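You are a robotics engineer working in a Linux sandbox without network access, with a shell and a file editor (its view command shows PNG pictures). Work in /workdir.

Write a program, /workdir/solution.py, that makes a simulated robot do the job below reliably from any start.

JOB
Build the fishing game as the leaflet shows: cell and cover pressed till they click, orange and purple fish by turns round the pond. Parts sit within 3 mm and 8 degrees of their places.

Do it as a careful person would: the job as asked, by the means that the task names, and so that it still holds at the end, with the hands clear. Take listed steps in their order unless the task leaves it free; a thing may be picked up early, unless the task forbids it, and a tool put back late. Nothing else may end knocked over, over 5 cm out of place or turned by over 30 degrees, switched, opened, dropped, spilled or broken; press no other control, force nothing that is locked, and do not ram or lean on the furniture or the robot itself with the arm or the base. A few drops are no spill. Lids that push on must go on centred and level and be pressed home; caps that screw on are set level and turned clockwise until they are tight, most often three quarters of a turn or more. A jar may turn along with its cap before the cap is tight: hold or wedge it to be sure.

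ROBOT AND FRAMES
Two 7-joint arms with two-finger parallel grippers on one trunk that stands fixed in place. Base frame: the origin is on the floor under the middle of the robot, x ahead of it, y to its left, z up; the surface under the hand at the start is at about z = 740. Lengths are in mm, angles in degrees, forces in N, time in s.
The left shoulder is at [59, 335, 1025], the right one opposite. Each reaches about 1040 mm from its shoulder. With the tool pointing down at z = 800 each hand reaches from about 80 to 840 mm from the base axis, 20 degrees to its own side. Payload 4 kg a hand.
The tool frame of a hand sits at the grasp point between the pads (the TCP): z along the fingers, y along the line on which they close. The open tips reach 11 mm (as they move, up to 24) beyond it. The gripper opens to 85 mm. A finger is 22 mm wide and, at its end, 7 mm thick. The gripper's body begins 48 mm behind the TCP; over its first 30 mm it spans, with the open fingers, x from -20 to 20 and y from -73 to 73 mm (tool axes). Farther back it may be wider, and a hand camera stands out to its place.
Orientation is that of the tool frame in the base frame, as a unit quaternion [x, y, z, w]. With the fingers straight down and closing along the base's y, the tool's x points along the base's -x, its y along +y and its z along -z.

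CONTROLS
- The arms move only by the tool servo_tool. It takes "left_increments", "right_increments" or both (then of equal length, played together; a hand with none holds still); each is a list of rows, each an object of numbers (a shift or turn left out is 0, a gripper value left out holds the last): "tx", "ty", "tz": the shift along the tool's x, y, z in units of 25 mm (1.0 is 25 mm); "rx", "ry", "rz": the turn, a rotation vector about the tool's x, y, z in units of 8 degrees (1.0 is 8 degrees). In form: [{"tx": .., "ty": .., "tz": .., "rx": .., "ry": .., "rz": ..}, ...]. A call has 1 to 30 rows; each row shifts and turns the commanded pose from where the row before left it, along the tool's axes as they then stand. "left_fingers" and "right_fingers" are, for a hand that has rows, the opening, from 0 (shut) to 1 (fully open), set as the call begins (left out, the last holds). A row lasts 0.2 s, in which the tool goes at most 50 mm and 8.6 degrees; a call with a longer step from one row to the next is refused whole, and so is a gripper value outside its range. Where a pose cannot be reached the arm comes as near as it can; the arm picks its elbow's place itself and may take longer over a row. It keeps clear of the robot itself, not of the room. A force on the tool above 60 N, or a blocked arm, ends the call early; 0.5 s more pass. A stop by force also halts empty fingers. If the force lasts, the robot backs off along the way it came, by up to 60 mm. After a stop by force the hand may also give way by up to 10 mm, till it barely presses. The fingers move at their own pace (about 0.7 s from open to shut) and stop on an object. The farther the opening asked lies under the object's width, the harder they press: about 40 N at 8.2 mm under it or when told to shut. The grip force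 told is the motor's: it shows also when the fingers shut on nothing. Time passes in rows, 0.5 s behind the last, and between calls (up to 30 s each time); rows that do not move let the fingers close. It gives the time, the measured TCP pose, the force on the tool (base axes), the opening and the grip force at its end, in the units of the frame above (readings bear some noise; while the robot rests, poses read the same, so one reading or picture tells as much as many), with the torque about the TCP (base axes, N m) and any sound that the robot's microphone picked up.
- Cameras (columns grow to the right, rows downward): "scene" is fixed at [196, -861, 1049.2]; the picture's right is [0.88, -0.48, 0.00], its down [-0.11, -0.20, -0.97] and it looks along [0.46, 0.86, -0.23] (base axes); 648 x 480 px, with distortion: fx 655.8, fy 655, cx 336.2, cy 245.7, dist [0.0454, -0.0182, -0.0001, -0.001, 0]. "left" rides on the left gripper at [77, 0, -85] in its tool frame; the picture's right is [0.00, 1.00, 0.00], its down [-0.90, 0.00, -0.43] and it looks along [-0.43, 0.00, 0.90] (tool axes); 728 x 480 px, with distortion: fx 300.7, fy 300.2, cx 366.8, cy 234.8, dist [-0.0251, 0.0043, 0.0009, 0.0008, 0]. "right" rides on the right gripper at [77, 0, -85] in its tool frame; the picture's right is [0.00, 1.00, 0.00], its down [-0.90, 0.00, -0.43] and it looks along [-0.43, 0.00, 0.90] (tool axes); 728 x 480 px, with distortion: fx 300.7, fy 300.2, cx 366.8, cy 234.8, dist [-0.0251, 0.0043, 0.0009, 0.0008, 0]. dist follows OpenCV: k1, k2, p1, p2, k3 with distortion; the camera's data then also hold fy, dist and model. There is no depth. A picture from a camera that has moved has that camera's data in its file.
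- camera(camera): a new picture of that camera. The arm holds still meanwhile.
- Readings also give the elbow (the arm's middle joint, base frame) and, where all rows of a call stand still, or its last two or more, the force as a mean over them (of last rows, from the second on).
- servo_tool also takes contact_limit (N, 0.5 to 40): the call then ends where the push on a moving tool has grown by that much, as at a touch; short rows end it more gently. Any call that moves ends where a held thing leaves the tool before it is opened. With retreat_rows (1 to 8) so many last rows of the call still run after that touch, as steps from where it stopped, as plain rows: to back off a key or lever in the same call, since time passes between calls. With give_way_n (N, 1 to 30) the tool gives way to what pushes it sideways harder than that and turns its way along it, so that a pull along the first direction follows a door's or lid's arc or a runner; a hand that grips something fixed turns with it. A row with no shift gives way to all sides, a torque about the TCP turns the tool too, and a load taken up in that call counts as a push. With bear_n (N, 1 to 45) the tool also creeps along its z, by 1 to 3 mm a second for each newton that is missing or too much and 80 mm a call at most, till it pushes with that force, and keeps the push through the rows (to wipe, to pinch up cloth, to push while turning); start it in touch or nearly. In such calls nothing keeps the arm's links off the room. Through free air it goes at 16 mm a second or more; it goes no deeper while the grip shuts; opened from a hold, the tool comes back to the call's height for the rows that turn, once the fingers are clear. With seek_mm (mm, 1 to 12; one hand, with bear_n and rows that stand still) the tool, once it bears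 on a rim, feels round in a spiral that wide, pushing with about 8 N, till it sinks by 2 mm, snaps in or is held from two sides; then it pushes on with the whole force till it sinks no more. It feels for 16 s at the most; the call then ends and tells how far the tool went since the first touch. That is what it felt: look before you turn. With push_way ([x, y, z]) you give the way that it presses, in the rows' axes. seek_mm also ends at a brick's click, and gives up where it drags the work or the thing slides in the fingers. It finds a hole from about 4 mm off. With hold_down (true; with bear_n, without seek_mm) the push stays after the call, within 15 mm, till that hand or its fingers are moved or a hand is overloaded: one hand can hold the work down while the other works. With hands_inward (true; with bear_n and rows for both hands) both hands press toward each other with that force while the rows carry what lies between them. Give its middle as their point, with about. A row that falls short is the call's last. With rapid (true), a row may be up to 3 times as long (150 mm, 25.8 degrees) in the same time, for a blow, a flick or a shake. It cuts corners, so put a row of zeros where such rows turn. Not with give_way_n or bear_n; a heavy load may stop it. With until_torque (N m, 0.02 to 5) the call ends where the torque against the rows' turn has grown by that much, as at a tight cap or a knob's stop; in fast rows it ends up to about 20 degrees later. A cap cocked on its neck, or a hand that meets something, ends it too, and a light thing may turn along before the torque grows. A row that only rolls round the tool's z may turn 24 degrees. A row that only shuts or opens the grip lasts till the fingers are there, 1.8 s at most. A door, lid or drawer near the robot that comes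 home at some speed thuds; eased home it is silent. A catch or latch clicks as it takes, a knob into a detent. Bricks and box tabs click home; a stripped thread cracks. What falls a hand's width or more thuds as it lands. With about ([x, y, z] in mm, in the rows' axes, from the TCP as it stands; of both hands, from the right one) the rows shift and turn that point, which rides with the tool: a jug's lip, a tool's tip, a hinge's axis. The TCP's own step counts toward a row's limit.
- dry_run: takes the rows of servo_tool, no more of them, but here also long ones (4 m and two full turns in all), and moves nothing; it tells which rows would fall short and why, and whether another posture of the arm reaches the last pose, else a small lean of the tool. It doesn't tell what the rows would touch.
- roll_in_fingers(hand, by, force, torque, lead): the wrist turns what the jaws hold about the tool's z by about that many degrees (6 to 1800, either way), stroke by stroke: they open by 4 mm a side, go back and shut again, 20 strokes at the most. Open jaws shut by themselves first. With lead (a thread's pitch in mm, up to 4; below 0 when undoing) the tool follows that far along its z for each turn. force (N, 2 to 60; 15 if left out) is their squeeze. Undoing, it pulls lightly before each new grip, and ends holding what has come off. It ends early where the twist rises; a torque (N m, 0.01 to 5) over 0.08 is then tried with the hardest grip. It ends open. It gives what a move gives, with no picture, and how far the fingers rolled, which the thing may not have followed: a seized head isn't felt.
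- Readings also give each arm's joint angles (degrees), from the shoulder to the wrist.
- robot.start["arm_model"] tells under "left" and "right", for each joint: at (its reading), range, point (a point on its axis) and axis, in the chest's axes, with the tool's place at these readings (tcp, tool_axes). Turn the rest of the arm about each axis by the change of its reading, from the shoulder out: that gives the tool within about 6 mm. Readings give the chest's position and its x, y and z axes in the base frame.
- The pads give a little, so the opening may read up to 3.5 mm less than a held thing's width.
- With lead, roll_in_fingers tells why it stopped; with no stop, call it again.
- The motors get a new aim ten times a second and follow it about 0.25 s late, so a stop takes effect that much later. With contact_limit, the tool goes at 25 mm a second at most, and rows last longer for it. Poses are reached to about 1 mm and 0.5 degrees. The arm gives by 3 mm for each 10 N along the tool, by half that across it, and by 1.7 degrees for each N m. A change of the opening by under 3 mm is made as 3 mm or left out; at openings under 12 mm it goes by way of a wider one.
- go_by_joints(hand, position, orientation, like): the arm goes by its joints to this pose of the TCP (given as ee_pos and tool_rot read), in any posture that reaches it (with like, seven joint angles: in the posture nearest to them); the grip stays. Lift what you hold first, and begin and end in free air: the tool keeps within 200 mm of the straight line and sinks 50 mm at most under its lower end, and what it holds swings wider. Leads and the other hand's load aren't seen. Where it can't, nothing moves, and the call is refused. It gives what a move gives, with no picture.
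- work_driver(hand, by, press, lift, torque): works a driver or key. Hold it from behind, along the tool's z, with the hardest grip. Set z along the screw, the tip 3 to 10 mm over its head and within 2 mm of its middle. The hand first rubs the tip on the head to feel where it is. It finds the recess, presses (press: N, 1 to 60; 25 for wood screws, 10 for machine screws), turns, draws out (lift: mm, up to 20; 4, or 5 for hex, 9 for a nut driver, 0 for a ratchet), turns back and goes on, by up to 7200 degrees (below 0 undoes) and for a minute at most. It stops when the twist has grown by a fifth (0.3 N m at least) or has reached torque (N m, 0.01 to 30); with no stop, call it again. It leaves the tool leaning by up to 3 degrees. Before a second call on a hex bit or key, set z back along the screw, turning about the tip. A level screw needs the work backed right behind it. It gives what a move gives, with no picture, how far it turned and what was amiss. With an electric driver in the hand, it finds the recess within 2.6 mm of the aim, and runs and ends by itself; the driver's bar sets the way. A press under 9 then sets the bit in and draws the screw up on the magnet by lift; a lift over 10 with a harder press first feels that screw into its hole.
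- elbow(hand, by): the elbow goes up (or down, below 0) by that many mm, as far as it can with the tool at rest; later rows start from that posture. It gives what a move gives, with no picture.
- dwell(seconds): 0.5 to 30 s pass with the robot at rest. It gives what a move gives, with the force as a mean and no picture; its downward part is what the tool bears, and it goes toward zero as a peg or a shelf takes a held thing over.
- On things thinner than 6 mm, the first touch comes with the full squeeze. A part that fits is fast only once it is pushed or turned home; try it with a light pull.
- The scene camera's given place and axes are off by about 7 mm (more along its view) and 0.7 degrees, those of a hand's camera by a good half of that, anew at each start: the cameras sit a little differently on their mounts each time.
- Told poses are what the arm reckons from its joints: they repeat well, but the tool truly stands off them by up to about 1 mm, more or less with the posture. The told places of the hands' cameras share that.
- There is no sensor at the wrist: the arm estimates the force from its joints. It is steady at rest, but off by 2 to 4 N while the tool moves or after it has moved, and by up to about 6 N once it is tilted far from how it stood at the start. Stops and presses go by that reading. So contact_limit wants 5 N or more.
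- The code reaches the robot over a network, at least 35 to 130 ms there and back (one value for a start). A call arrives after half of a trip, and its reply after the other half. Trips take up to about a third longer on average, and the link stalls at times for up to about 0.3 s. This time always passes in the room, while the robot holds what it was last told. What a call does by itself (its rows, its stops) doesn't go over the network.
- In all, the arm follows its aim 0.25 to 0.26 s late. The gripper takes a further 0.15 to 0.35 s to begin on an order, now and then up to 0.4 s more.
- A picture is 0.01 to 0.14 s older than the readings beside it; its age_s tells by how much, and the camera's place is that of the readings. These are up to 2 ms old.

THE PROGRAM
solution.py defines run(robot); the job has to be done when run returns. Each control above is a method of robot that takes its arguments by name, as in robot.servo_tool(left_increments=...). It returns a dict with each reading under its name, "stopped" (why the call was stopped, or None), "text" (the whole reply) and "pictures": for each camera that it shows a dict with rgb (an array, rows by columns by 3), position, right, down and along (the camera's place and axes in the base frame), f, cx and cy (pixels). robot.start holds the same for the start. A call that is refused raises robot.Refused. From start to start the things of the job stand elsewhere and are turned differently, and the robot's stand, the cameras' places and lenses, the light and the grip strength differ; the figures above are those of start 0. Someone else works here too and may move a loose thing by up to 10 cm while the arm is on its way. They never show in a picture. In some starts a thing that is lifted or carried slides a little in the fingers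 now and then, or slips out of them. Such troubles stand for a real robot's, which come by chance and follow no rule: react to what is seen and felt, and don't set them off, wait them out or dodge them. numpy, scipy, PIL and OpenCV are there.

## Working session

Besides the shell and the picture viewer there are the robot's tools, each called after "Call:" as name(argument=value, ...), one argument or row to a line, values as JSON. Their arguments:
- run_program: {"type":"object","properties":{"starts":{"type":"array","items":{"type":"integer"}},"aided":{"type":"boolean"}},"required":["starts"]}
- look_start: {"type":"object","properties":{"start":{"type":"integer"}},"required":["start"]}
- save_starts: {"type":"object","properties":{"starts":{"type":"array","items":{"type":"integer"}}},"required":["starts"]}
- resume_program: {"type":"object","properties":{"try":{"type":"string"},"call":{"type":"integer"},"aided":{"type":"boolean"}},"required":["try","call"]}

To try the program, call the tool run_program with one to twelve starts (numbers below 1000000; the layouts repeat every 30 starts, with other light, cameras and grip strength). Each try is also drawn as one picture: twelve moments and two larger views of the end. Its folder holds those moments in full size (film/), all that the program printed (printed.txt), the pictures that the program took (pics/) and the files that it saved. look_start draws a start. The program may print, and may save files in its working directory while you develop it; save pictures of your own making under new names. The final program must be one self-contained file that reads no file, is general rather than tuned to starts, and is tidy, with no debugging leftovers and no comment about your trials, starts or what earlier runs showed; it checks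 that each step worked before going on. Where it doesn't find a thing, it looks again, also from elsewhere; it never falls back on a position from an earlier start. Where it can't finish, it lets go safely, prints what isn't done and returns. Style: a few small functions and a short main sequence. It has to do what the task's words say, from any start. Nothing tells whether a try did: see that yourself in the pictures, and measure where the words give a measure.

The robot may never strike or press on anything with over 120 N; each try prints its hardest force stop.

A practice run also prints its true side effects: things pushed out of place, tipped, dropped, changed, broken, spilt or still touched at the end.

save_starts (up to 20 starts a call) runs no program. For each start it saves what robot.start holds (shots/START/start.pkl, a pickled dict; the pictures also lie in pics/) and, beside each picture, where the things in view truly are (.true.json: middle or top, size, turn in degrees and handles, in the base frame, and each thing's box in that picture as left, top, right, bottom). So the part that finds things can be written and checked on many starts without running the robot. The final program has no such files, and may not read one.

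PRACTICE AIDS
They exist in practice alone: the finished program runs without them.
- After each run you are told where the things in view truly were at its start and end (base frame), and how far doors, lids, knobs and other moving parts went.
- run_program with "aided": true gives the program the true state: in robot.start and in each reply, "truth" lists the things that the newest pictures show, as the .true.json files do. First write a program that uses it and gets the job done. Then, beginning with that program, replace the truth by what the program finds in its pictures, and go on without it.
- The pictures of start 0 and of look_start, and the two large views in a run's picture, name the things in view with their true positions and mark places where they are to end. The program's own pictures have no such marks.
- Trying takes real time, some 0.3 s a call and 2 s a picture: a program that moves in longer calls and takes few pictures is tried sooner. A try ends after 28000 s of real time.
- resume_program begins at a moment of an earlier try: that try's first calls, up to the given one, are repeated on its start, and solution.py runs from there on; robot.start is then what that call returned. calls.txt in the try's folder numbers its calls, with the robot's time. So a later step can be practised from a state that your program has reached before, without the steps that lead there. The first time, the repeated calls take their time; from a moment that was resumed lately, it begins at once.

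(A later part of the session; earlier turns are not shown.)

Call:
run_program(
  starts=[4,5,6,7,8,9,10,11,12,13],
  aided=true,
)

```text
start 4: the program ran to its end; ended at 541 s after 306 calls; force stops 0; side effects: none; picture: runs/011_start4/film.png
truly, at the start (base frame, mm): game tub middle [588.0, -124.0, 755.0], turned -92.0 degrees; game motor middle [459.0, -237.0, 748.0], turned 8.0 degrees; drive gear middle [564.0, -303.0, 747.0], turned -87.0 degrees; pond disc middle [487.0, 91.0, 754.0], turned -91.0 degrees; orange fish middle [730.0, 140.0, 759.0], turned -140.0 degrees; purple fish middle [730.0, 8.0, 759.0], turned -115.0 degrees; orange fish middle [730.0, 96.0, 759.0], turned -90.0 degrees; purple fish middle [730.0, -36.0, 759.0], turned -65.0 degrees; orange fish middle [730.0, 52.0, 759.0], turned -40.0 degrees; purple fish middle [730.0, -80.0, 759.0], turned -15.0 degrees; red cell middle [502.0, -345.0, 747.0], turned -58.0 degrees; motor cover middle [681.0, -323.0, 750.0], turned -85.0 degrees; black lever middle [575.0, 289.0, 763.0], turned -90.0 degrees; white plunger middle [575.0, 340.0, 757.0], turned 90.0 degrees; labelled cover middle [675.0, 315.0, 754.0], turned -90.0 degrees
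truly, at the end (base frame, mm): game tub middle [589.0, -124.0, 755.0], turned -92.0 degrees; game motor middle [573.0, -189.0, 754.0], turned -1.0 degrees; drive gear middle [588.0, -173.0, 759.0], turned -91.0 degrees; pond disc middle [590.0, -94.0, 766.0], turned -91.0 degrees; orange fish middle [553.0, -71.0, 761.0], turned -120.0 degrees; purple fish middle [552.0, -115.0, 761.0], turned -63.0 degrees; orange fish middle [589.0, -138.0, 761.0], turned 0.0 degrees; purple fish middle [591.0, -50.0, 761.0], turned 180.0 degrees; orange fish middle [629.0, -73.0, 761.0], turned 118.0 degrees; purple fish middle [628.0, -117.0, 761.0], turned 61.0 degrees; red cell middle [588.0, -211.0, 754.0], turned -92.0 degrees; motor cover middle [587.0, -194.0, 760.0], turned -92.0 degrees; fishing game leaflet middle [899.0, -197.0, 873.0], turned -87.0 degrees; white plunger middle [575.0, 340.0, 757.0], turned 90.0 degrees; black lever middle [575.0, 289.0, 763.0], turned -90.0 degrees; open housing middle [615.0, 480.0, 754.0], turned -90.0 degrees
EVAL ok mot 0.8/1/0 gea 0.7/0/0 cel 0.1/0/0 dis 0.1/1/0 cov 0.7/0/0 ora 0.4/2/0 pur 0.9/-1/0 ora 0.5/2/0 pur 0.6/2/0 ora 0.4/0/0 pur 0.7/3/0

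start 5: the program ran to its end; ended at 556 s after 317 calls; force stops 0; side effects: none; picture: runs/011_start5/film.png
truly, at the start (base frame, mm): game tub middle [582.0, -134.0, 755.0], turned -74.0 degrees; game motor middle [668.0, -285.0, 748.0], turned -5.0 degrees; drive gear middle [611.0, -286.0, 747.0], turned -117.0 degrees; pond disc middle [601.0, 130.0, 754.0], turned -103.0 degrees; orange fish middle [730.0, 140.0, 759.0], turned -140.0 degrees; purple fish middle [730.0, 8.0, 759.0], turned -115.0 degrees; orange fish middle [730.0, 96.0, 759.0], turned -90.0 degrees; purple fish middle [730.0, -36.0, 759.0], turned -65.0 degrees; orange fish middle [730.0, 52.0, 759.0], turned -40.0 degrees; purple fish middle [730.0, -80.0, 759.0], turned -15.0 degrees; red cell middle [572.0, -433.0, 747.0], turned -105.0 degrees; motor cover middle [686.0, -353.0, 750.0], turned -98.0 degrees; black lever middle [575.0, 289.0, 763.0], turned -90.0 degrees; white plunger middle [575.0, 340.0, 757.0], turned 90.0 degrees; labelled cover middle [675.0, 315.0, 754.0], turned -90.0 degrees
truly, at the end (base frame, mm): game tub middle [582.0, -134.0, 755.0], turned -74.0 degrees; game motor middle [586.0, -201.0, 754.0], turned 15.0 degrees; drive gear middle [595.0, -182.0, 759.0], turned -122.0 degrees; pond disc middle [575.0, -105.0, 766.0], turned -134.0 degrees; orange fish middle [533.0, -95.0, 761.0], turned -103.0 degrees; purple fish middle [563.0, -63.0, 761.0], turned -165.0 degrees; orange fish middle [587.0, -148.0, 761.0], turned 18.0 degrees; purple fish middle [545.0, -137.0, 761.0], turned -45.0 degrees; orange fish middle [606.0, -73.0, 761.0], turned 136.0 degrees; purple fish middle [618.0, -116.0, 761.0], turned 91.0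 degrees; motor cover middle [601.0, -202.0, 760.0], turned -74.0 degrees; fishing game leaflet middle [893.0, -50.0, 873.0], turned -94.0 degrees; white plunger middle [575.0, 340.0, 757.0], turned 90.0 degrees; black lever middle [575.0, 289.0, 763.0], turned -90.0 degrees; open housing middle [615.0, 480.0, 754.0], turned -90.0 degrees
EVAL FAIL mot 1.0/-1/0 gea 1.0/0/0 cel 0.9/0/0 dis 1.3/0/0 cov 0.5/0/0 ora 2.0/1/0 pur 1.4/-1/0 ora 1.3/2/0 pur 1.8/-1/0 ora 1.8/0/0 BAD pur 1.6/15/0

start 6: the program ran to its end; ended at 542 s after 304 calls; force stops 0; side effects: none; picture: runs/011_start6/film.png
truly, at the start (base frame, mm): game tub middle [584.0, -86.0, 755.0], turned -90.0 degrees; game motor middle [630.0, -325.0, 748.0], turned 8.0 degrees; drive gear middle [559.0, -381.0, 747.0], turned -66.0 degrees; pond disc middle [562.0, 124.0, 754.0], turned -106.0 degrees; orange fish middle [730.0, 140.0, 759.0], turned -140.0 degrees; purple fish middle [730.0, 8.0, 759.0], turned -115.0 degrees; orange fish middle [730.0, 96.0, 759.0], turned -90.0 degrees; purple fish middle [730.0, -36.0, 759.0], turned -65.0 degrees; orange fish middle [730.0, 52.0, 759.0], turned -40.0 degrees; purple fish middle [730.0, -80.0, 759.0], turned -15.0 degrees; red cell middle [637.0, -407.0, 747.0], turned -102.0 degrees; motor cover middle [689.0, -251.0, 750.0], turned -81.0 degrees; black lever middle [575.0, 289.0, 763.0], turned -90.0 degrees; white plunger middle [575.0, 340.0, 757.0], turned 90.0 degrees; labelled cover middle [675.0, 315.0, 754.0], turned -90.0 degrees
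truly, at the end (base frame, mm): game tub middle [585.0, -85.0, 755.0], turned -90.0 degrees; game motor middle [571.0, -151.0, 754.0], turned 0.0 degrees; drive gear middle [585.0, -135.0, 759.0], turned -71.0 degrees; pond disc middle [585.0, -56.0, 766.0], turned -91.0 degrees; orange fish middle [547.0, -33.0, 761.0], turned -119.0 degrees; purple fish middle [547.0, -77.0, 761.0], turned -63.0 degrees; orange fish middle [585.0, -99.0, 761.0], turned 0.0 degrees; purple fish middle [586.0, -11.0, 761.0], turned 180.0 degrees; orange fish middle [623.0, -34.0, 761.0], turned 102.0 degrees; purple fish middle [623.0, -78.0, 761.0], turned 61.0 degrees; red cell middle [587.0, -173.0, 754.0], turned -90.0 degrees; motor cover middle [585.0, -156.0, 760.0], turned -90.0 degrees; fishing game leaflet middle [887.0, -132.0, 873.0], turned -86.0 degrees; white plunger middle [575.0, 340.0, 757.0], turned 90.0 degrees; black lever middle [575.0, 289.0, 763.0], turned -90.0 degrees; open housing middle [615.0, 480.0, 754.0], turned -90.0 degrees
EVAL FAIL mot 1.2/0/0 gea 1.0/0/0 cel 1.0/0/0 dis 1.0/-1/0 cov 0.4/0/0 ora 0.1/1/0 pur 0.1/-3/0 ora 0.0/0/0 pur 1.0/0/0 BAD ora 1.0/-18/0 pur 1.0/1/0

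start 7: the program ran to its end; ended at 202 s after 112 calls; force stops 0; side effects: fg pond is still touched; picture: runs/011_start7/film.png
truly, at the start (base frame, mm): game tub middle [601.0, -143.0, 755.0], turned -93.0 degrees; game motor middle [452.0, -196.0, 748.0], turned -11.0 degrees; drive gear middle [429.0, -251.0, 747.0], turned -72.0 degrees; pond disc middle [531.0, 99.0, 754.0], turned -99.0 degrees; orange fish middle [730.0, 140.0, 759.0], turned -140.0 degrees; purple fish middle [730.0, 8.0, 759.0], turned -115.0 degrees; orange fish middle [730.0, 96.0, 759.0], turned -90.0 degrees; purple fish middle [730.0, -36.0, 759.0], turned -65.0 degrees; orange fish middle [730.0, 52.0, 759.0], turned -40.0 degrees; purple fish middle [730.0, -80.0, 759.0], turned -15.0 degrees; red cell middle [599.0, -383.0, 747.0], turned -69.0 degrees; motor cover middle [699.0, -318.0, 750.0], turned -64.0 degrees; black lever middle [575.0, 289.0, 763.0], turned -90.0 degrees; white plunger middle [575.0, 340.0, 757.0], turned 90.0 degrees; labelled cover middle [675.0, 315.0, 754.0], turned -90.0 degrees; fishing game leaflet middle [886.0, -138.0, 873.0], turned -92.0 degrees
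truly, at the end (base frame, mm): game tub middle [601.0, -143.0, 755.0], turned -93.0 degrees; game motor middle [584.0, -208.0, 754.0], turned -3.0 degrees; drive gear middle [599.0, -192.0, 759.0], turned -92.0 degrees; pond disc middle [603.0, -113.0, 789.0], turned -92.0 degrees; orange fish middle [730.0, 140.0, 759.0], turned -140.0 degrees; purple fish middle [730.0, 8.0, 759.0], turned -115.0 degrees; orange fish middle [730.0, 96.0, 759.0], turned -90.0 degrees; purple fish middle [730.0, -36.0, 759.0], turned -65.0 degrees; orange fish middle [730.0, 52.0, 759.0], turned -40.0 degrees; purple fish middle [730.0, -80.0, 759.0], turned -15.0 degrees; red cell middle [599.0, -230.0, 754.0], turned -93.0 degrees; motor cover middle [699.0, -318.0, 750.0], turned -64.0 degrees; fishing game leaflet middle [886.0, -138.0, 873.0], turned -92.0 degrees; white plunger middle [575.0, 340.0, 757.0], turned 90.0 degrees; black lever middle [575.0, 289.0, 763.0], turned -90.0 degrees; open housing middle [615.0, 480.0, 754.0], turned -90.0 degrees
Trouble: the disc has slipped
Traceback (most recent call last):
  File "solution.py", line 906, in run
    try: _run(Spy(robot))
         ~~~~^^^^^^^^^^^^
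  File "solution.py", li
n.py", line 716, in aim
    track_load(bench, shot)
    ~~~~~~~~~~^^^^^^^^^^^^^
  File "solution.py", line 894, in g
    try: out=f(*a,**k)
             ~^^^^^^^^
  File "solution.py", line 705, in track_load
    raise Trouble(f'the {part.name} has slipped')
<run_path>.Trouble: the disc has slipped

EVAL FAIL mot 1.1/0/0 gea 0.6/0/0 cel 0.6/0/0 BAD dis 23.0/1/3 BAD cov 146.2/29/0 BAD ora 249.2/103/0 BAD pur 147.0/68/0 BAD ora 208.6/153/0 BAD pur 1

start 8: the program ran to its end; ended at 737 s after 402 calls; force stops 0; side effects: none; picture: runs/011_start8/film.png
truly, at the start (base frame, mm): game tub middle [587.0, -117.0, 755.0], turned -61.0 degrees; game motor middle [612.0, -321.0, 748.0], turned -20.0 degrees; drive gear middle [618.0, -378.0, 747.0], turned -86.0 degrees; pond disc middle [604.0, 102.0, 754.0], turned -96.0 degrees; orange fish middle [730.0, 140.0, 759.0], turned -140.0 degrees; purple fish middle [730.0, 8.0, 759.0], turned -115.0 degrees; orange fish middle [730.0, 96.0, 759.0], turned -90.0 degrees; purple fish middle [730.0, -36.0, 759.0], turned -65.0 degrees; orange fish middle [730.0, 52.0, 759.0], turned -40.0 degrees; purple fish middle [730.0, -80.0, 759.0], turned -15.0 degrees; red cell middle [492.0, -321.0, 747.0], turned -49.0 degrees; motor cover middle [709.0, -330.0, 750.0], turned -104.0 degrees; black lever middle [575.0, 289.0, 763.0], turned -90.0 degrees; white plunger middle [575.0, 340.0, 757.0], turned 90.0 degrees; labelled cover middle [675.0, 315.0, 754.0], turned -90.0 degrees; open housing middle [615.0, 480.0, 754.0], turned -90.0 degrees
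truly, at the end (base frame, mm): game tub middle [587.0, -116.0, 755.0], turned -60.0 degrees; drive gear middle [611.0, -159.0, 759.0], turned -62.0 degrees; pond disc middle [572.0, -90.0, 766.0], turned -120.0 degrees; orange fish middle [595.0, -52.0, 761.0], turned 151.0 degrees; purple fish middle [735.0, 11.0, 761.0], turned -92.0 degrees; orange fish middle [594.0, -128.0, 761.0], turned 29.0 degrees; purple fish middle [550.0, -128.0, 761.0], turned -30.0 degrees; orange fish middle [529.0, -90.0, 761.0], turned -93.0 degrees; purple fish middle [735.0, -78.0, 760.0], turned -25.0 degrees; motor cover middle [622.0, -178.0, 760.0], turned -60.0 degrees; black lever middle [575.0, 289.0, 763.0], turned -90.0 degrees; labelled cover middle [675.0, 315.0, 754.0], turned -90.0 degrees; fishing game leaflet middle [881.0, -136.0, 873.0], turned -93.0 degrees; white plunger middle [575.0, 340.0, 757.0], turned 90.0 degrees; open housing middle [615.0, 480.0, 754.0], turned -90.0 degrees
Trouble: stopped in row 4 (right hand): the held thing left the tool; the commanded pose is now the measured one
Trouble: stopped in row 4 (right hand): the held thing left the tool; the commanded pose is now the measured one
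Trouble: the purple fish is nowhere to be seen
Trouble: the purple fish is nowhere to be seen
Trouble: the purple fish is nowhere to be seen
Traceback (most recent call last):
  File "solution.py", line 906, in run
    try: _run(Spy(robot))
         ~~~~^^^^^^^^^^^^
  File "solution.py", li
r seat in seats if all(apart(seat, taken) > 1 for _, taken in bench.fitted)])
    ~~~~~~~^^^^^^^^^^^^^^^^^^^^^^^^^^^^^^^^^^^^^^^^^^^^^^^^^^^^^^^^^^^^^^^^^^^^^^^^^^^^^^^^^^^^^^^^^^^^^^^^^^^^^^^^^^^^
  File "solution.py", line 802, in attempt
    raise Trouble('too many')
<run_path>.Trouble: too many

EVAL FAIL mot 0.5/0/0 gea 0.8/0/0 cel 0.7/-1/0 dis 0.0/0/0 cov 0.9/0/0 ora 1.0/1/0 BAD pur 156.1/178/33 ora 0.1/-1/0 pur 0.1/0/0 ora 1.0/-3/0 BAD pur

start 9: the program ran to its end; ended at 540 s after 311 calls; force stops 0; side effects: none; picture: runs/011_start9/film.png
truly, at the start (base frame, mm): game tub middle [591.0, -142.0, 755.0], turned -87.0 degrees; game motor middle [567.0, -285.0, 748.0], turned -20.0 degrees; drive gear middle [450.0, -261.0, 747.0], turned -89.0 degrees; pond disc middle [514.0, 78.0, 754.0], turned -57.0 degrees; orange fish middle [730.0, 140.0, 759.0], turned -140.0 degrees; purple fish middle [730.0, 8.0, 759.0], turned -115.0 degrees; orange fish middle [730.0, 96.0, 759.0], turned -90.0 degrees; purple fish middle [730.0, -36.0, 759.0], turned -65.0 degrees; orange fish middle [730.0, 52.0, 759.0], turned -40.0 degrees; purple fish middle [730.0, -80.0, 759.0], turned -15.0 degrees; red cell middle [475.0, -314.0, 747.0], turned -107.0 degrees; motor cover middle [678.0, -302.0, 750.0], turned -88.0 degrees; black lever middle [575.0, 289.0, 763.0], turned -90.0 degrees; white plunger middle [575.0, 340.0, 757.0], turned 90.0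 degrees; labelled cover middle [675.0, 315.0, 754.0], turned -90.0 degrees; open housing middle [615.0, 480.0, 754.0], turned -90.0 degrees
truly, at the end (base frame, mm): game tub middle [592.0, -142.0, 755.0], turned -86.0 degrees; game motor middle [582.0, -207.0, 754.0], turned 4.0 degrees; drive gear middle [595.0, -191.0, 759.0], turned -106.0 degrees; pond disc middle [590.0, -112.0, 766.0], turned -86.0 degrees; orange fish middle [551.0, -93.0, 761.0], turned -114.0 degrees; purple fish middle [587.0, -68.0, 761.0], turned -175.0 degrees; orange fish middle [593.0, -155.0, 761.0], turned 4.0 degrees; purple fish middle [554.0, -136.0, 761.0], turned -55.0 degrees; orange fish middle [627.0, -87.0, 761.0], turned 124.0 degrees; purple fish middle [630.0, -131.0, 761.0], turned 65.0 degrees; motor cover middle [597.0, -212.0, 760.0], turned -86.0 degrees; fishing game leaflet middle [869.0, -186.0, 873.0], turned -93.0 degrees; white plunger middle [575.0, 340.0, 757.0], turned 90.0 degrees; black lever middle [575.0, 289.0, 763.0], turned -90.0 degrees; open housing middle [615.0, 480.0, 754.0], turned -90.0 degrees; labelled cover middle [675.0, 315.0, 754.0], turned -90.0 degrees
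EVAL ok mot 1.0/0/0 gea 0.4/0/0 cel 0.3/-1/0 dis 0.1/0/0 cov 0.4/0/0 ora 0.7/2/0 pur 0.2/1/0 ora 1.0/0/0 pur 0.9/1/0 ora 0.8/0/0 pur 0.7/1/0

start 10: the program ran to its end; ended at 555 s after 313 calls; force stops 0; side effects: none; picture: runs/011_start10/film.png
truly, at the start (base frame, mm): game tub middle [598.0, -141.0, 755.0], turned -83.0 degrees; game motor middle [465.0, -251.0, 748.0], turned 10.0 degrees; drive gear middle [516.0, -330.0, 747.0], turned -65.0 degrees; pond disc middle [522.0, 68.0, 754.0], turned -66.0 degrees; orange fish middle [730.0, 140.0, 759.0], turned -140.0 degrees; purple fish middle [730.0, 8.0, 759.0], turned -115.0 degrees; orange fish middle [730.0, 96.0, 759.0], turned -90.0 degrees; purple fish middle [730.0, -36.0, 759.0], turned -65.0 degrees; orange fish middle [730.0, 52.0, 759.0], turned -40.0 degrees; purple fish middle [730.0, -80.0, 759.0], turned -15.0 degrees; red cell middle [570.0, -436.0, 747.0], turned -105.0 degrees; motor cover middle [672.0, -329.0, 750.0], turned -75.0 degrees; black lever middle [575.0, 289.0, 763.0], turned -90.0 degrees; white plunger middle [575.0, 340.0, 757.0], turned 90.0 degrees; labelled cover middle [675.0, 315.0, 754.0], turned -90.0 degrees
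truly, at the end (base frame, mm): game tub middle [598.0, -142.0, 755.0], turned -83.0 degrees; game motor middle [594.0, -208.0, 754.0], turned 8.0 degrees; drive gear middle [605.0, -191.0, 759.0], turned -66.0 degrees; pond disc middle [595.0, -112.0, 766.0], turned -83.0 degrees; orange fish middle [554.0, -95.0, 761.0], turned -112.0 degrees; purple fish middle [590.0, -68.0, 761.0], turned -173.0 degrees; orange fish middle [601.0, -156.0, 761.0], turned 8.0 degrees; purple fish middle [560.0, -139.0, 761.0], turned -52.0 degrees; orange fish middle [629.0, -85.0, 761.0], turned 126.0 degrees; purple fish middle [636.0, -129.0, 761.0], turned 69.0 degrees; motor cover middle [607.0, -212.0, 760.0], turned -83.0 degrees; fishing game leaflet middle [882.0, -233.0, 873.0], turned -90.0 degrees; white plunger middle [575.0, 340.0, 757.0], turned 90.0 degrees; black lever middle [575.0, 289.0, 763.0], turned -90.0 degrees; open housing middle [615.0, 480.0, 754.0], turned -90.0 degrees
EVAL ok mot 2.0/1/0 gea 1.1/0/0 cel 1.4/0/0 dis 0.7/0/0 cov 0.4/0/0 ora 0.2/1/0 pur 1.2/0/0 ora 1.3/1/0 pur 0.8/1/0 ora 0.9/-1/0 pur 1.2/2/0

start 11: the program ran to its end; ended at 580 s after 332 calls; force stops 0; side effects: none; picture: runs/011_start11/film.png
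truly, at the start (base frame, mm): game tub middle [572.0, -116.0, 755.0], turned -122.0 degrees; game motor middle [547.0, -284.0, 748.0], turned 20.0 degrees; drive gear middle [600.0, -358.0, 747.0], turned -56.0 degrees; pond disc middle [548.0, 125.0, 754.0], turned -76.0 degrees; orange fish middle [730.0, 140.0, 759.0], turned -140.0 degrees; purple fish middle [730.0, 8.0, 759.0], turned -115.0 degrees; orange fish middle [730.0, 96.0, 759.0], turned -90.0 degrees; purple fish middle [730.0, -36.0, 759.0], turned -65.0 degrees; orange fish middle [730.0, 52.0, 759.0], turned -40.0 degrees; purple fish middle [730.0, -80.0, 759.0], turned -15.0 degrees; red cell middle [596.0, -429.0, 747.0], turned -82.0 degrees; motor cover middle [738.0, -338.0, 750.0], turned -124.0 degrees; black lever middle [575.0, 289.0, 763.0], turned -90.0 degrees; white plunger middle [575.0, 340.0, 757.0], turned 90.0 degrees; labelled cover middle [675.0, 315.0, 754.0], turned -90.0 degrees
truly, at the end (base frame, mm): game tub middle [506.0, -43.0, 755.0], turned -118.0 degrees; game motor middle [464.0, -94.0, 754.0], turned -27.0 degrees; drive gear middle [483.0, -86.0, 759.0], turned -89.0 degrees; pond disc middle [520.0, -17.0, 766.0], turned -58.0 degrees; orange fish middle [497.0, 20.0, 761.0], turned -148.0 degrees; purple fish middle [477.0, -18.0, 761.0], turned -89.0 degrees; orange fish middle [499.0, -55.0, 761.0], turned -27.0 degrees; purple fish middle [543.0, -53.0, 761.0], turned 33.0 degrees; orange fish middle [564.0, -16.0, 761.0], turned 90.0 degrees; purple fish middle [541.0, 23.0, 761.0], turned 152.0 degrees; red cell middle [467.0, -121.0, 754.0], turned -118.0 degrees; motor cover middle [473.0, -106.0, 760.0], turned -118.0 degrees; black lever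 middle [575.0, 289.0, 763.0], turned -90.0 degrees; white plunger middle [575.0, 340.0, 757.0], turned 90.0 degrees; open housing middle [615.0, 480.0, 754.0], turned -90.0 degrees; fishing game leaflet middle [885.0, -37.0, 873.0], turned -94.0 degrees
Trouble: the views of the tub do not agree
EVAL ok mot 1.0/1/0 gea 0.3/0/0 cel 0.2/0/0 dis 0.5/0/0 cov 0.7/0/0 ora 0.8/0/0 pur 0.9/-1/0 ora 0.6/1/0 pur 0.9/1/0 ora 1.0/-2/0 pur 0.7/0/0

start 12: the program ran to its end; ended at 5 s after 4 calls; force stops 0; side effects: none; picture: runs/011_start12/film.png
truly, at the start (base frame, mm): game tub middle [600.0, -121.0, 755.0], turned -88.0 degrees; game motor middle [577.0, -287.0, 748.0], turned -10.0 degrees; drive gear middle [469.0, -321.0, 747.0], turned -106.0 degrees; pond disc middle [595.0, 116.0, 754.0], turned -114.0 degrees; orange fish middle [730.0, 140.0, 759.0], turned -140.0 degrees; purple fish middle [730.0, 8.0, 759.0], turned -115.0 degrees; orange fish middle [730.0, 96.0, 759.0], turned -90.0 degrees; purple fish middle [730.0, -36.0, 759.0], turned -65.0 degrees; orange fish middle [730.0, 52.0, 759.0], turned -40.0 degrees; purple fish middle [730.0, -80.0, 759.0], turned -15.0 degrees; red cell middle [651.0, -415.0, 747.0], turned -50.0 degrees; motor cover middle [668.0, -307.0, 750.0], turned -102.0 degrees; black lever middle [575.0, 289.0, 763.0], turned -90.0 degrees; white plunger middle [575.0, 340.0, 757.0], turned 90.0 degrees; labelled cover middle [675.0, 315.0, 754.0], turned -90.0 degrees; open housing middle [615.0, 480.0, 754.0], turned -90.0 degrees
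truly, at the end (base frame, mm): game tub middle [600.0, -121.0, 755.0], turned -88.0 degrees; game motor middle [577.0, -287.0, 748.0], turned -10.0 degrees; drive gear middle [469.0, -321.0, 747.0], turned -106.0 degrees; pond disc middle [595.0, 116.0, 754.0], turned -114.0 degrees; orange fish middle [730.0, 140.0, 759.0], turned -140.0 degrees; purple fish middle [730.0, 8.0, 759.0], turned -115.0 degrees; orange fish middle [730.0, 96.0, 759.0], turned -90.0 degrees; purple fish middle [730.0, -36.0, 759.0], turned -65.0 degrees; orange fish middle [730.0, 52.0, 759.0], turned -40.0 degrees; purple fish middle [730.0, -80.0, 759.0], turned -15.0 degrees; red cell middle [651.0, -415.0, 747.0], turned -50.0 degrees; motor cover middle [668.0, -307.0, 750.0], turned -102.0 degrees; white plunger middle [575.0, 340.0, 757.0], turned 90.0 degrees; black lever middle [575.0, 289.0, 763.0], turned -90.0 degrees; open housing middle [615.0, 480.0, 754.0], turned -90.0 degrees; labelled cover middle [675.0, 315.0, 754.0], turned -90.0 degrees
Traceback (most recent call last):
  File "solution.py", line 906, in run
    try: _run(Spy(robot))
         ~~~~^^^^^^^^^^^^
  File "solution.py", li
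!='dry_run'; STATE['time']=out.get('time',STATE.get('time'))
           ~~~~~~~~~~~~^^
Refused: it found no way there; nothing moved

EVAL FAIL BAD mot 101.5/-12/0 BAD gea 201.4/0/0 BAD cel 212.2/38/0 BAD dis 207.4/-26/0 BAD cov 133.1/-14/0 BAD ora 227.9/98/0 BAD pur 143.6/63/0 BAD o

start 13: the program ran to its end; ended at 335 s after 173 calls; force stops 0; side effects: none; picture: runs/011_start13/film.png
truly, at the start (base frame, mm): game tub middle [576.0, -116.0, 755.0], turned -98.0 degrees; game motor middle [541.0, -283.0, 748.0], turned 8.0 degrees; drive gear middle [468.0, -268.0, 747.0], turned -112.0 degrees; pond disc middle [530.0, 124.0, 754.0], turned -108.0 degrees; orange fish middle [730.0, 140.0, 759.0], turned -140.0 degrees; purple fish middle [730.0, 8.0, 759.0], turned -115.0 degrees; orange fish middle [730.0, 96.0, 759.0], turned -90.0 degrees; purple fish middle [730.0, -36.0, 759.0], turned -65.0 degrees; orange fish middle [730.0, 52.0, 759.0], turned -40.0 degrees; purple fish middle [730.0, -80.0, 759.0], turned -15.0 degrees; red cell middle [621.0, -437.0, 747.0], turned -82.0 degrees; motor cover middle [673.0, -304.0, 750.0], turned -74.0 degrees; black lever middle [575.0, 289.0, 763.0], turned -90.0 degrees; white plunger middle [575.0, 340.0, 757.0], turned 90.0 degrees; labelled cover middle [675.0, 315.0, 754.0], turned -90.0 degrees; open housing middle [615.0, 480.0, 754.0], turned -90.0 degrees
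truly, at the end (base frame, mm): game tub middle [576.0, -116.0, 755.0], turned -98.0 degrees; game motor middle [552.0, -179.0, 754.0], turned -8.0 degrees; drive gear middle [568.0, -164.0, 759.0], turned -135.0 degrees; pond disc middle [571.0, -48.0, 779.0], turned -100.0 degrees; orange fish middle [730.0, 140.0, 759.0], turned -140.0 degrees; purple fish middle [730.0, 8.0, 759.0], turned -115.0 degrees; orange fish middle [730.0, 96.0, 759.0], turned -90.0 degrees; purple fish middle [730.0, -36.0, 759.0], turned -65.0 degrees; orange fish middle [730.0, 52.0, 759.0], turned -40.0 degrees; purple fish middle [730.0, -80.0, 759.0], turned -15.0 degrees; red cell middle [565.0, -203.0, 754.0], turned -98.0 degrees; motor cover middle [673.0, -304.0, 750.0], turned -74.0 degrees; black lever middle [575.0, 289.0, 763.0], turned -90.0 degrees; fishing game leaflet middle [888.0, -39.0, 873.0], turned -86.0 degrees; labelled cover middle [675.0, 315.0, 754.0], turned -90.0 degrees; white plunger middle [575.0, 340.0, 757.0], turned 90.0 degrees
Trouble: the motor is no longer where it was
Trouble: stopped in row 11 (right hand): the held thing left the tool; the commanded pose is now the measured one
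Trouble: the disc is nowhere to be seen
Trouble: the disc is nowhere to be seen
Trouble: the disc is nowhere to be seen
Traceback (most recent call last):
  File "solution.py", line 906, in run
    try: _run(Spy(robot))
         ~~~~^^^^^^^^^^^^
  File "solution.py", li
 906, in run
  File "solution.py", line 819, in run
    attempt(install, bench, part, [part.seat])
    ~~~~~~~^^^^^^^^^^^^^^^^^^^^^^^^^^^^^^^^^^^
  File "solution.py", line 802, in attempt
    raise Trouble('too many')
<run_path>.Trouble: too many

EVAL FAIL mot 1.4/0/0 gea 1.3/0/0 cel 1.0/0/0 BAD dis 41.5/-2/8 BAD cov 159.6/24/0 BAD ora 236.5/108/0 BAD pur 152.4/73/0 BAD ora 198.5/158/0 BAD pur
```

```bash
cd /workdir/dev; ls -la; cat mk.sh; wc -l p*.py trailer.py; cat p1_geometry.py p2_parts.py
```

```text
total 184
drwxr-xr-x 2 agent agent  4096 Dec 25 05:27 .
drwxr-xr-x 8 agent agent  4096 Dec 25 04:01 ..
-rw-r--r-- 1 agent agent   836 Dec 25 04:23 dbg_draw.py
-rw-r--r-- 1 agent agent  4969 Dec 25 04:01 explore2.py
-rw-r--r-- 1 agent agent  1191 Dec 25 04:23 g1.pkl
-rw-r--r-- 1 agent agent  1891 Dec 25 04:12 g1.py
-rw-r--r-- 1 agent agent   612 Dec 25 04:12 g2.py
-rw-r--r-- 1 agent agent   202 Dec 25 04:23 g2b.py
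-rw-r--r-- 1 agent agent  3328 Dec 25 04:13 g3.py
-rw-r--r-- 1 agent agent  3808 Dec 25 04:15 g4.py
-rw-r--r-- 1 agent agent   962 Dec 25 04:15 g5.py
-rw-r--r-- 1 agent agent  2097 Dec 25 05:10 lib.py
-rw-r--r-- 1 agent agent  2101 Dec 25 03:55 lib0.py
-rw-r--r-- 1 agent agent   234 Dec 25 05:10 mk.sh
-rw-r--r-- 1 agent agent  3086 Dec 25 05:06 p1_geometry.py
-rw-r--r-- 1 agent agent  5564 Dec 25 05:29 p2_parts.py
-rw-r--r-- 1 agent agent  9323 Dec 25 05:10 p3_vision.py
-rw-r--r-- 1 agent agent  4296 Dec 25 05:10 p4_hand.py
-rw-r--r-- 1 agent agent  3778 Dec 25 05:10 p5_find.py
-rw-r--r-- 1 agent agent 12012 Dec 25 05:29 p6_build.py
-rw-r--r-- 1 agent agent   616 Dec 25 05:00 t1.py
-rw-r--r-- 1 agent agent   821 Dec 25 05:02 t2.py
-rw-r--r-- 1 agent agent   484 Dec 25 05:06 t3.py
-rw-r--r-- 1 agent agent  1080 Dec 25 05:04 t4.py
-rw-r--r-- 1 agent agent   941 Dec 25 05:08 t5.py
-rw-r--r-- 1 agent agent   203 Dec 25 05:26 t6.py
-rw-r--r-- 1 agent agent   702 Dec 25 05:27 t7.py
-rw-r--r-- 1 agent agent  1887 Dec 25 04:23 t_cal.py
-rw-r--r-- 1 agent agent   500 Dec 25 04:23 t_cal2.py
-rw-r--r-- 1 agent agent   887 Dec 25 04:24 t_pads.py
-rw-r--r-- 1 agent agent  5317 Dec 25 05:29 trailer.py
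-rw-r--r-- 1 agent agent  4903 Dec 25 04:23 v0.py
-rw-r--r-- 1 agent agent  7862 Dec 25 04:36 x1.py
-rw-r--r-- 1 agent agent  9575 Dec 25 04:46 x2.py
cd /workdir/dev
cat p1_geometry.py p2_parts.py p3_vision.py p4_hand.py p5_find.py p6_build.py > ../solution.py
if [ "$1" != clean ]; then cat trailer.py $1 >> ../solution.py; fi
cd ..; python -c "import solution" && wc -l solution.py
  101 p1_geometry.py
  111 p2_parts.py
  176 p3_vision.py
  106 p4_hand.py
   70 p5_find.py
  260 p6_build.py
   88 trailer.py
  912 total
"""Builds the fishing game with the right arm, guided by the camera on its hand.

Every part has a small model of its outline. The model is fitted to the edges in
a picture to find the part on the table, in the fingers and in its seat.
Poses are 4 x 4 matrices; lengths are in mm and angles in degrees.
"""
from dataclasses import dataclass, field, replace
from functools import cached_property

import cv2
import numpy as np
from numpy.linalg import inv, norm
from scipy.ndimage import gaussian_filter, map_coordinates, maximum_filter
from scipy.spatial import ConvexHull
from scipy.spatial.transform import Rotation

TABLE = 740.0


# ---------------------------------------------------------------- geometry

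def shift(x=0.0, y=0.0, z=0.0):
    pose = np.eye(4)
    pose[:3, 3] = x, y, z
    return pose


def turn(x=0.0, y=0.0, z=0.0):
    pose = np.eye(4)
    pose[:3, :3] = Rotation.from_rotvec([x, y, z], degrees=True).as_matrix()
    return pose


def twist(step):
    return shift(*step[:3]) @ turn(*step[3:6])


def rotation_of(pose):
    return Rotation.from_matrix(pose[:3, :3]).as_rotvec(degrees=True)


def apply(pose, points):
    return np.asarray(points, float) @ pose[:3, :3].T + pose[:3, 3]


def apart(pose, other):
    return norm(pose[:2, 3] - other[:2, 3])


def tilt_of(pose):
    return np.degrees(np.arccos(pose[..., 2, 2].clip(-1, 1)))


def yaw_of(pose):
    """Heading of a pose, taken from its y axis, which stays level when a tool leans."""
    return np.degrees(np.arctan2(-pose[..., 0, 1], pose[..., 1, 1]))


def wrap(angle, period=360.0):
    return (angle + period / 2) % period - period / 2


def pointing_down(yaw=0.0, lean=0.0):
    return turn(z=yaw) @ turn(y=180 - lean)


class Solid:
    """The convex hull of some points."""

    def __init__(self, *points):
        self.points = np.vstack(points)

    @cached_property
    def planes(self):
        return np.unique(ConvexHull(self.points).equations.round(4), axis=0)

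    def blocks(self, eye, points, margin, reach=1.0):
        """Which sight lines from the eye to the points (or reach times as far) meet it."""
        normals, offsets = self.planes[:, :3], self.planes[:, 3] - margin
        rate = (points - eye) @ normals.T + 1e-9
        at = -(normals @ eye + offsets) / rate
        enter = np.where(rate < 0, at, 0).max(axis=1, initial=0)
        return enter < np.where(rate > 0, at, reach).min(axis=1, initial=reach)


def box(xs, ys, zs):
    return np.stack(np.meshgrid(xs, ys, zs, indexing='ij'), axis=-1).reshape(-1, 3).astype(float)


def rings(*profile, at=(0, 0), sides=36):
    """Points of a round body about z, from its (radius, height) pairs."""
    a = np.linspace(0, 2 * np.pi, sides, endpoint=False)
    return np.vstack([np.c_[at[0] + r * np.cos(a), at[1] + r * np.sin(a), np.full(sides, z)] for r, z in profile])


def rod(radius, x0, x1, height):
    """Points of a round body along x at that height, flat where it would be taller than twice that."""
    z, y, x = rings((radius, x0), (radius, x1)).T
    return np.c_[x, y, height + z.clip(-height, height)]


# ---------------------------------------------------------------- the parts

@dataclass(eq=False)
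class Part:
    name: str
    solids: list                # what it hides from the camera
    outlines: list              # (picture channel, solids whose joint outline stands out in it)
    patches: list = None        # (channel, middle, radius) of the patches by which it is first spotted
    hues: tuple = None          # range of the hue inside its first outline, unless it is grey or white
    period: float = 360.0       # it looks the same again after this turn about z
    width: float = 0.0          # between the pads
    grips: list = None          # poses of the fingertips on it
    seat: np.ndarray = None     # its pose on what carries it
    entry: float = 0.0          # height over the seat at which it can first touch
    proud: float = 0.0          # height over the seat at which it rests until it is pressed
    button: np.ndarray = None   # pose of the shut fingertips that press it home

    @cached_property
    def points(self):
        return np.vstack([solid.points for _, solids in self.outlines for solid in solids])

    @cached_property
    def size(self):
        return np.ptp(self.points, axis=0).max()


def grips_at(x, y, z, yaws):
    return [shift(x, y, z) @ pointing_down(yaw) for yaw in yaws]


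ALL_ROUND = range(0, 360, 15)
HOLES = [turn(z=angle) @ shift(44) for angle in range(0, 360, 60)]


def make_tub():
    solids = [Solid(rings((70.3, 0), (70.3, 19.2), sides=96)), Solid(box((60, 129.95), (-43, 43), (0, 13.3))),
              Solid(box((55, 70.5), (-43, 43), (0, 19.2)))]
    return Part('tub', [], [('green', solids)], [('green', (12, 0, 10), 75)], (105, 160))


def make_motor():
    cap, can = Solid(rod(9.7, -12.3, -8.05, 7.5)), Solid(rod(9.7, -8.05, 12.3, 7.5))
    worm, top = Solid(rod(2.9, 20.1, 34.55, 7.5)), Solid(box((-8.05, 12.3), (-6.55, 6.55), [15]))
    return Part('motor', [cap, can, worm], [('any', [can]), ('dark', [cap]), ('any', [top]), ('light', [worm])],
                [('dark', (-10, 0, 9), 6), ('light', (27, 0, 8), 5)],
                width=24.5, grips=grips_at(0, 0, 10.8, (90, -90)), seat=shift(94.85, -24.7, 6.4) @ turn(z=90), entry=9)


def make_gear():
    solids = [Solid(rings((12, 0), (12, 5))), Solid(rings((5, 5), (5, 14)))]
    outlines = [('light', [Solid(rings((12.45, 5.05)))]), ('dark', [Solid(rings((2.25, 14)))]), ('any', [Solid(rings((5, 14)))])]
    return Part('gear', solids, outlines, [('light', (0, 0, 6), 12)], period=0, width=10, grips=grips_at(0, 2, 8.7, (90, -90)),
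                seat=shift(79, 0, 11.5), entry=11)


def make_cell():
    red, bare = Solid(rod(7.05, -25, 12.85, 7)), Solid(rod(7.05, 12.85, 24, 7))
    return Part('cell', [red, bare], [('red', [red]), ('any', [bare])], [('red', (-6, 0, 7), 13)], (-15, 12),
                width=14, grips=grips_at(0, 0, 5, (0, 180)), seat=shift(117.05, 2, 6.7) @ turn(z=90), entry=11,
                proud=4.2, button=shift(z=14) @ pointing_down())


def make_disc():
    plate, knob = Solid(rings((66.1, 0), (66.1, 5.6), sides=96)), Solid(rings((10.9, 5), (10.9, 25.5), (9.5, 27.5)))
    holes = [Solid(rings((9.1, 5.6), at=hole[:2, 3])) for hole in HOLES]
    return Part('disc', [plate, knob], [('blue', [plate]), ('unlit', holes)], [('blue', (0, 0, 6), 66)], (185, 220),
                period=60, width=22, grips=grips_at(0, 0, 11, ALL_ROUND), seat=shift(z=12), entry=18)


def make_cover():
    shell, switch = Solid(box((-29.35, 29.35), (-42.75, 42.75), (2.9, 18.4))), Solid(box((8.1, 20.1), (-11.9, 11.9), [18.4]))
    return Part('cover', [shell], [('yellow', [shell]), ('dark', [switch])], [('yellow', (0, 0, 12), 40)], (35, 65),
                width=58.7, grips=grips_at(0, 0, 11.5, (90, -90)), seat=shift(100.6, 0, 11), entry=7,
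                proud=1.2, button=shift(-4, 0, 18.4) @ pointing_down(90))


def make_fish(colour, channel, hues):
    body = Solid(rings((10.3, 10), (11.5, 12.5), (11.85, 15), (11.85, 19), (11.75, 22), (11.3, 26), (9.7, 31)))
    foot = Solid(rings((5.8, 0), (7.4, 3), (8.6, 11)))
    return Part(colour + ' fish', [body, foot], [(channel, [body, foot])], [(channel, (0, 0, 20), 12)], hues,
                period=0, width=23.5, grips=grips_at(0, 0, 16, ALL_ROUND), seat=shift(z=-6.7), entry=12)


TUB, MOTOR, GEAR, CELL, DISC, COVER = make_tub(), make_motor(), make_gear(), make_cell(), make_disc(), make_cover()
FISH = ORANGE, PURPLE = make_fish('orange', 'red', (13, 34)), make_fish('purple', 'purple', (250, 325))


def tip_reach(gap):
    """How far the fingertips stand beyond the TCP: they swing on links as they close."""
    return np.sqrt(57.5 ** 2 - (gap / 2 - 5.7) ** 2) - 33.6


def finger_solids(gap):
    half, tip = gap / 2, tip_reach(gap)
    solids = [Solid(box((-32, 32), (-35, 35), (-80, -62)))]
    for side in (1, -1):
        def block(x, y0, y1, z0, z1):
            return box((-x, x), (side * y0, side * y1), (z0, z1))
        solids += [Solid(block(11, half, half + 7, tip - 40, tip - 2)),
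                   Solid(block(8, half, half + 11, tip - 38, tip - 6), block(14, half, half + 22, tip - 55, tip - 36)),
                   Solid(block(20, half, half + 34, tip - 60, tip - 40), block(20, 2, 70, -80, -75))]
    return solids


def pad_faces(gap):
    """The light sides of the two finger pads that face the camera."""
    half, tip = gap / 2, tip_reach(gap)
    faces = [Solid(box([11.25], (side * (half + 1.5), side * (half + 6.55)), (tip - 37.35, tip - 3.3))) for side in (1, -1)]
    return Part('pads', [], [('any', faces)])
```

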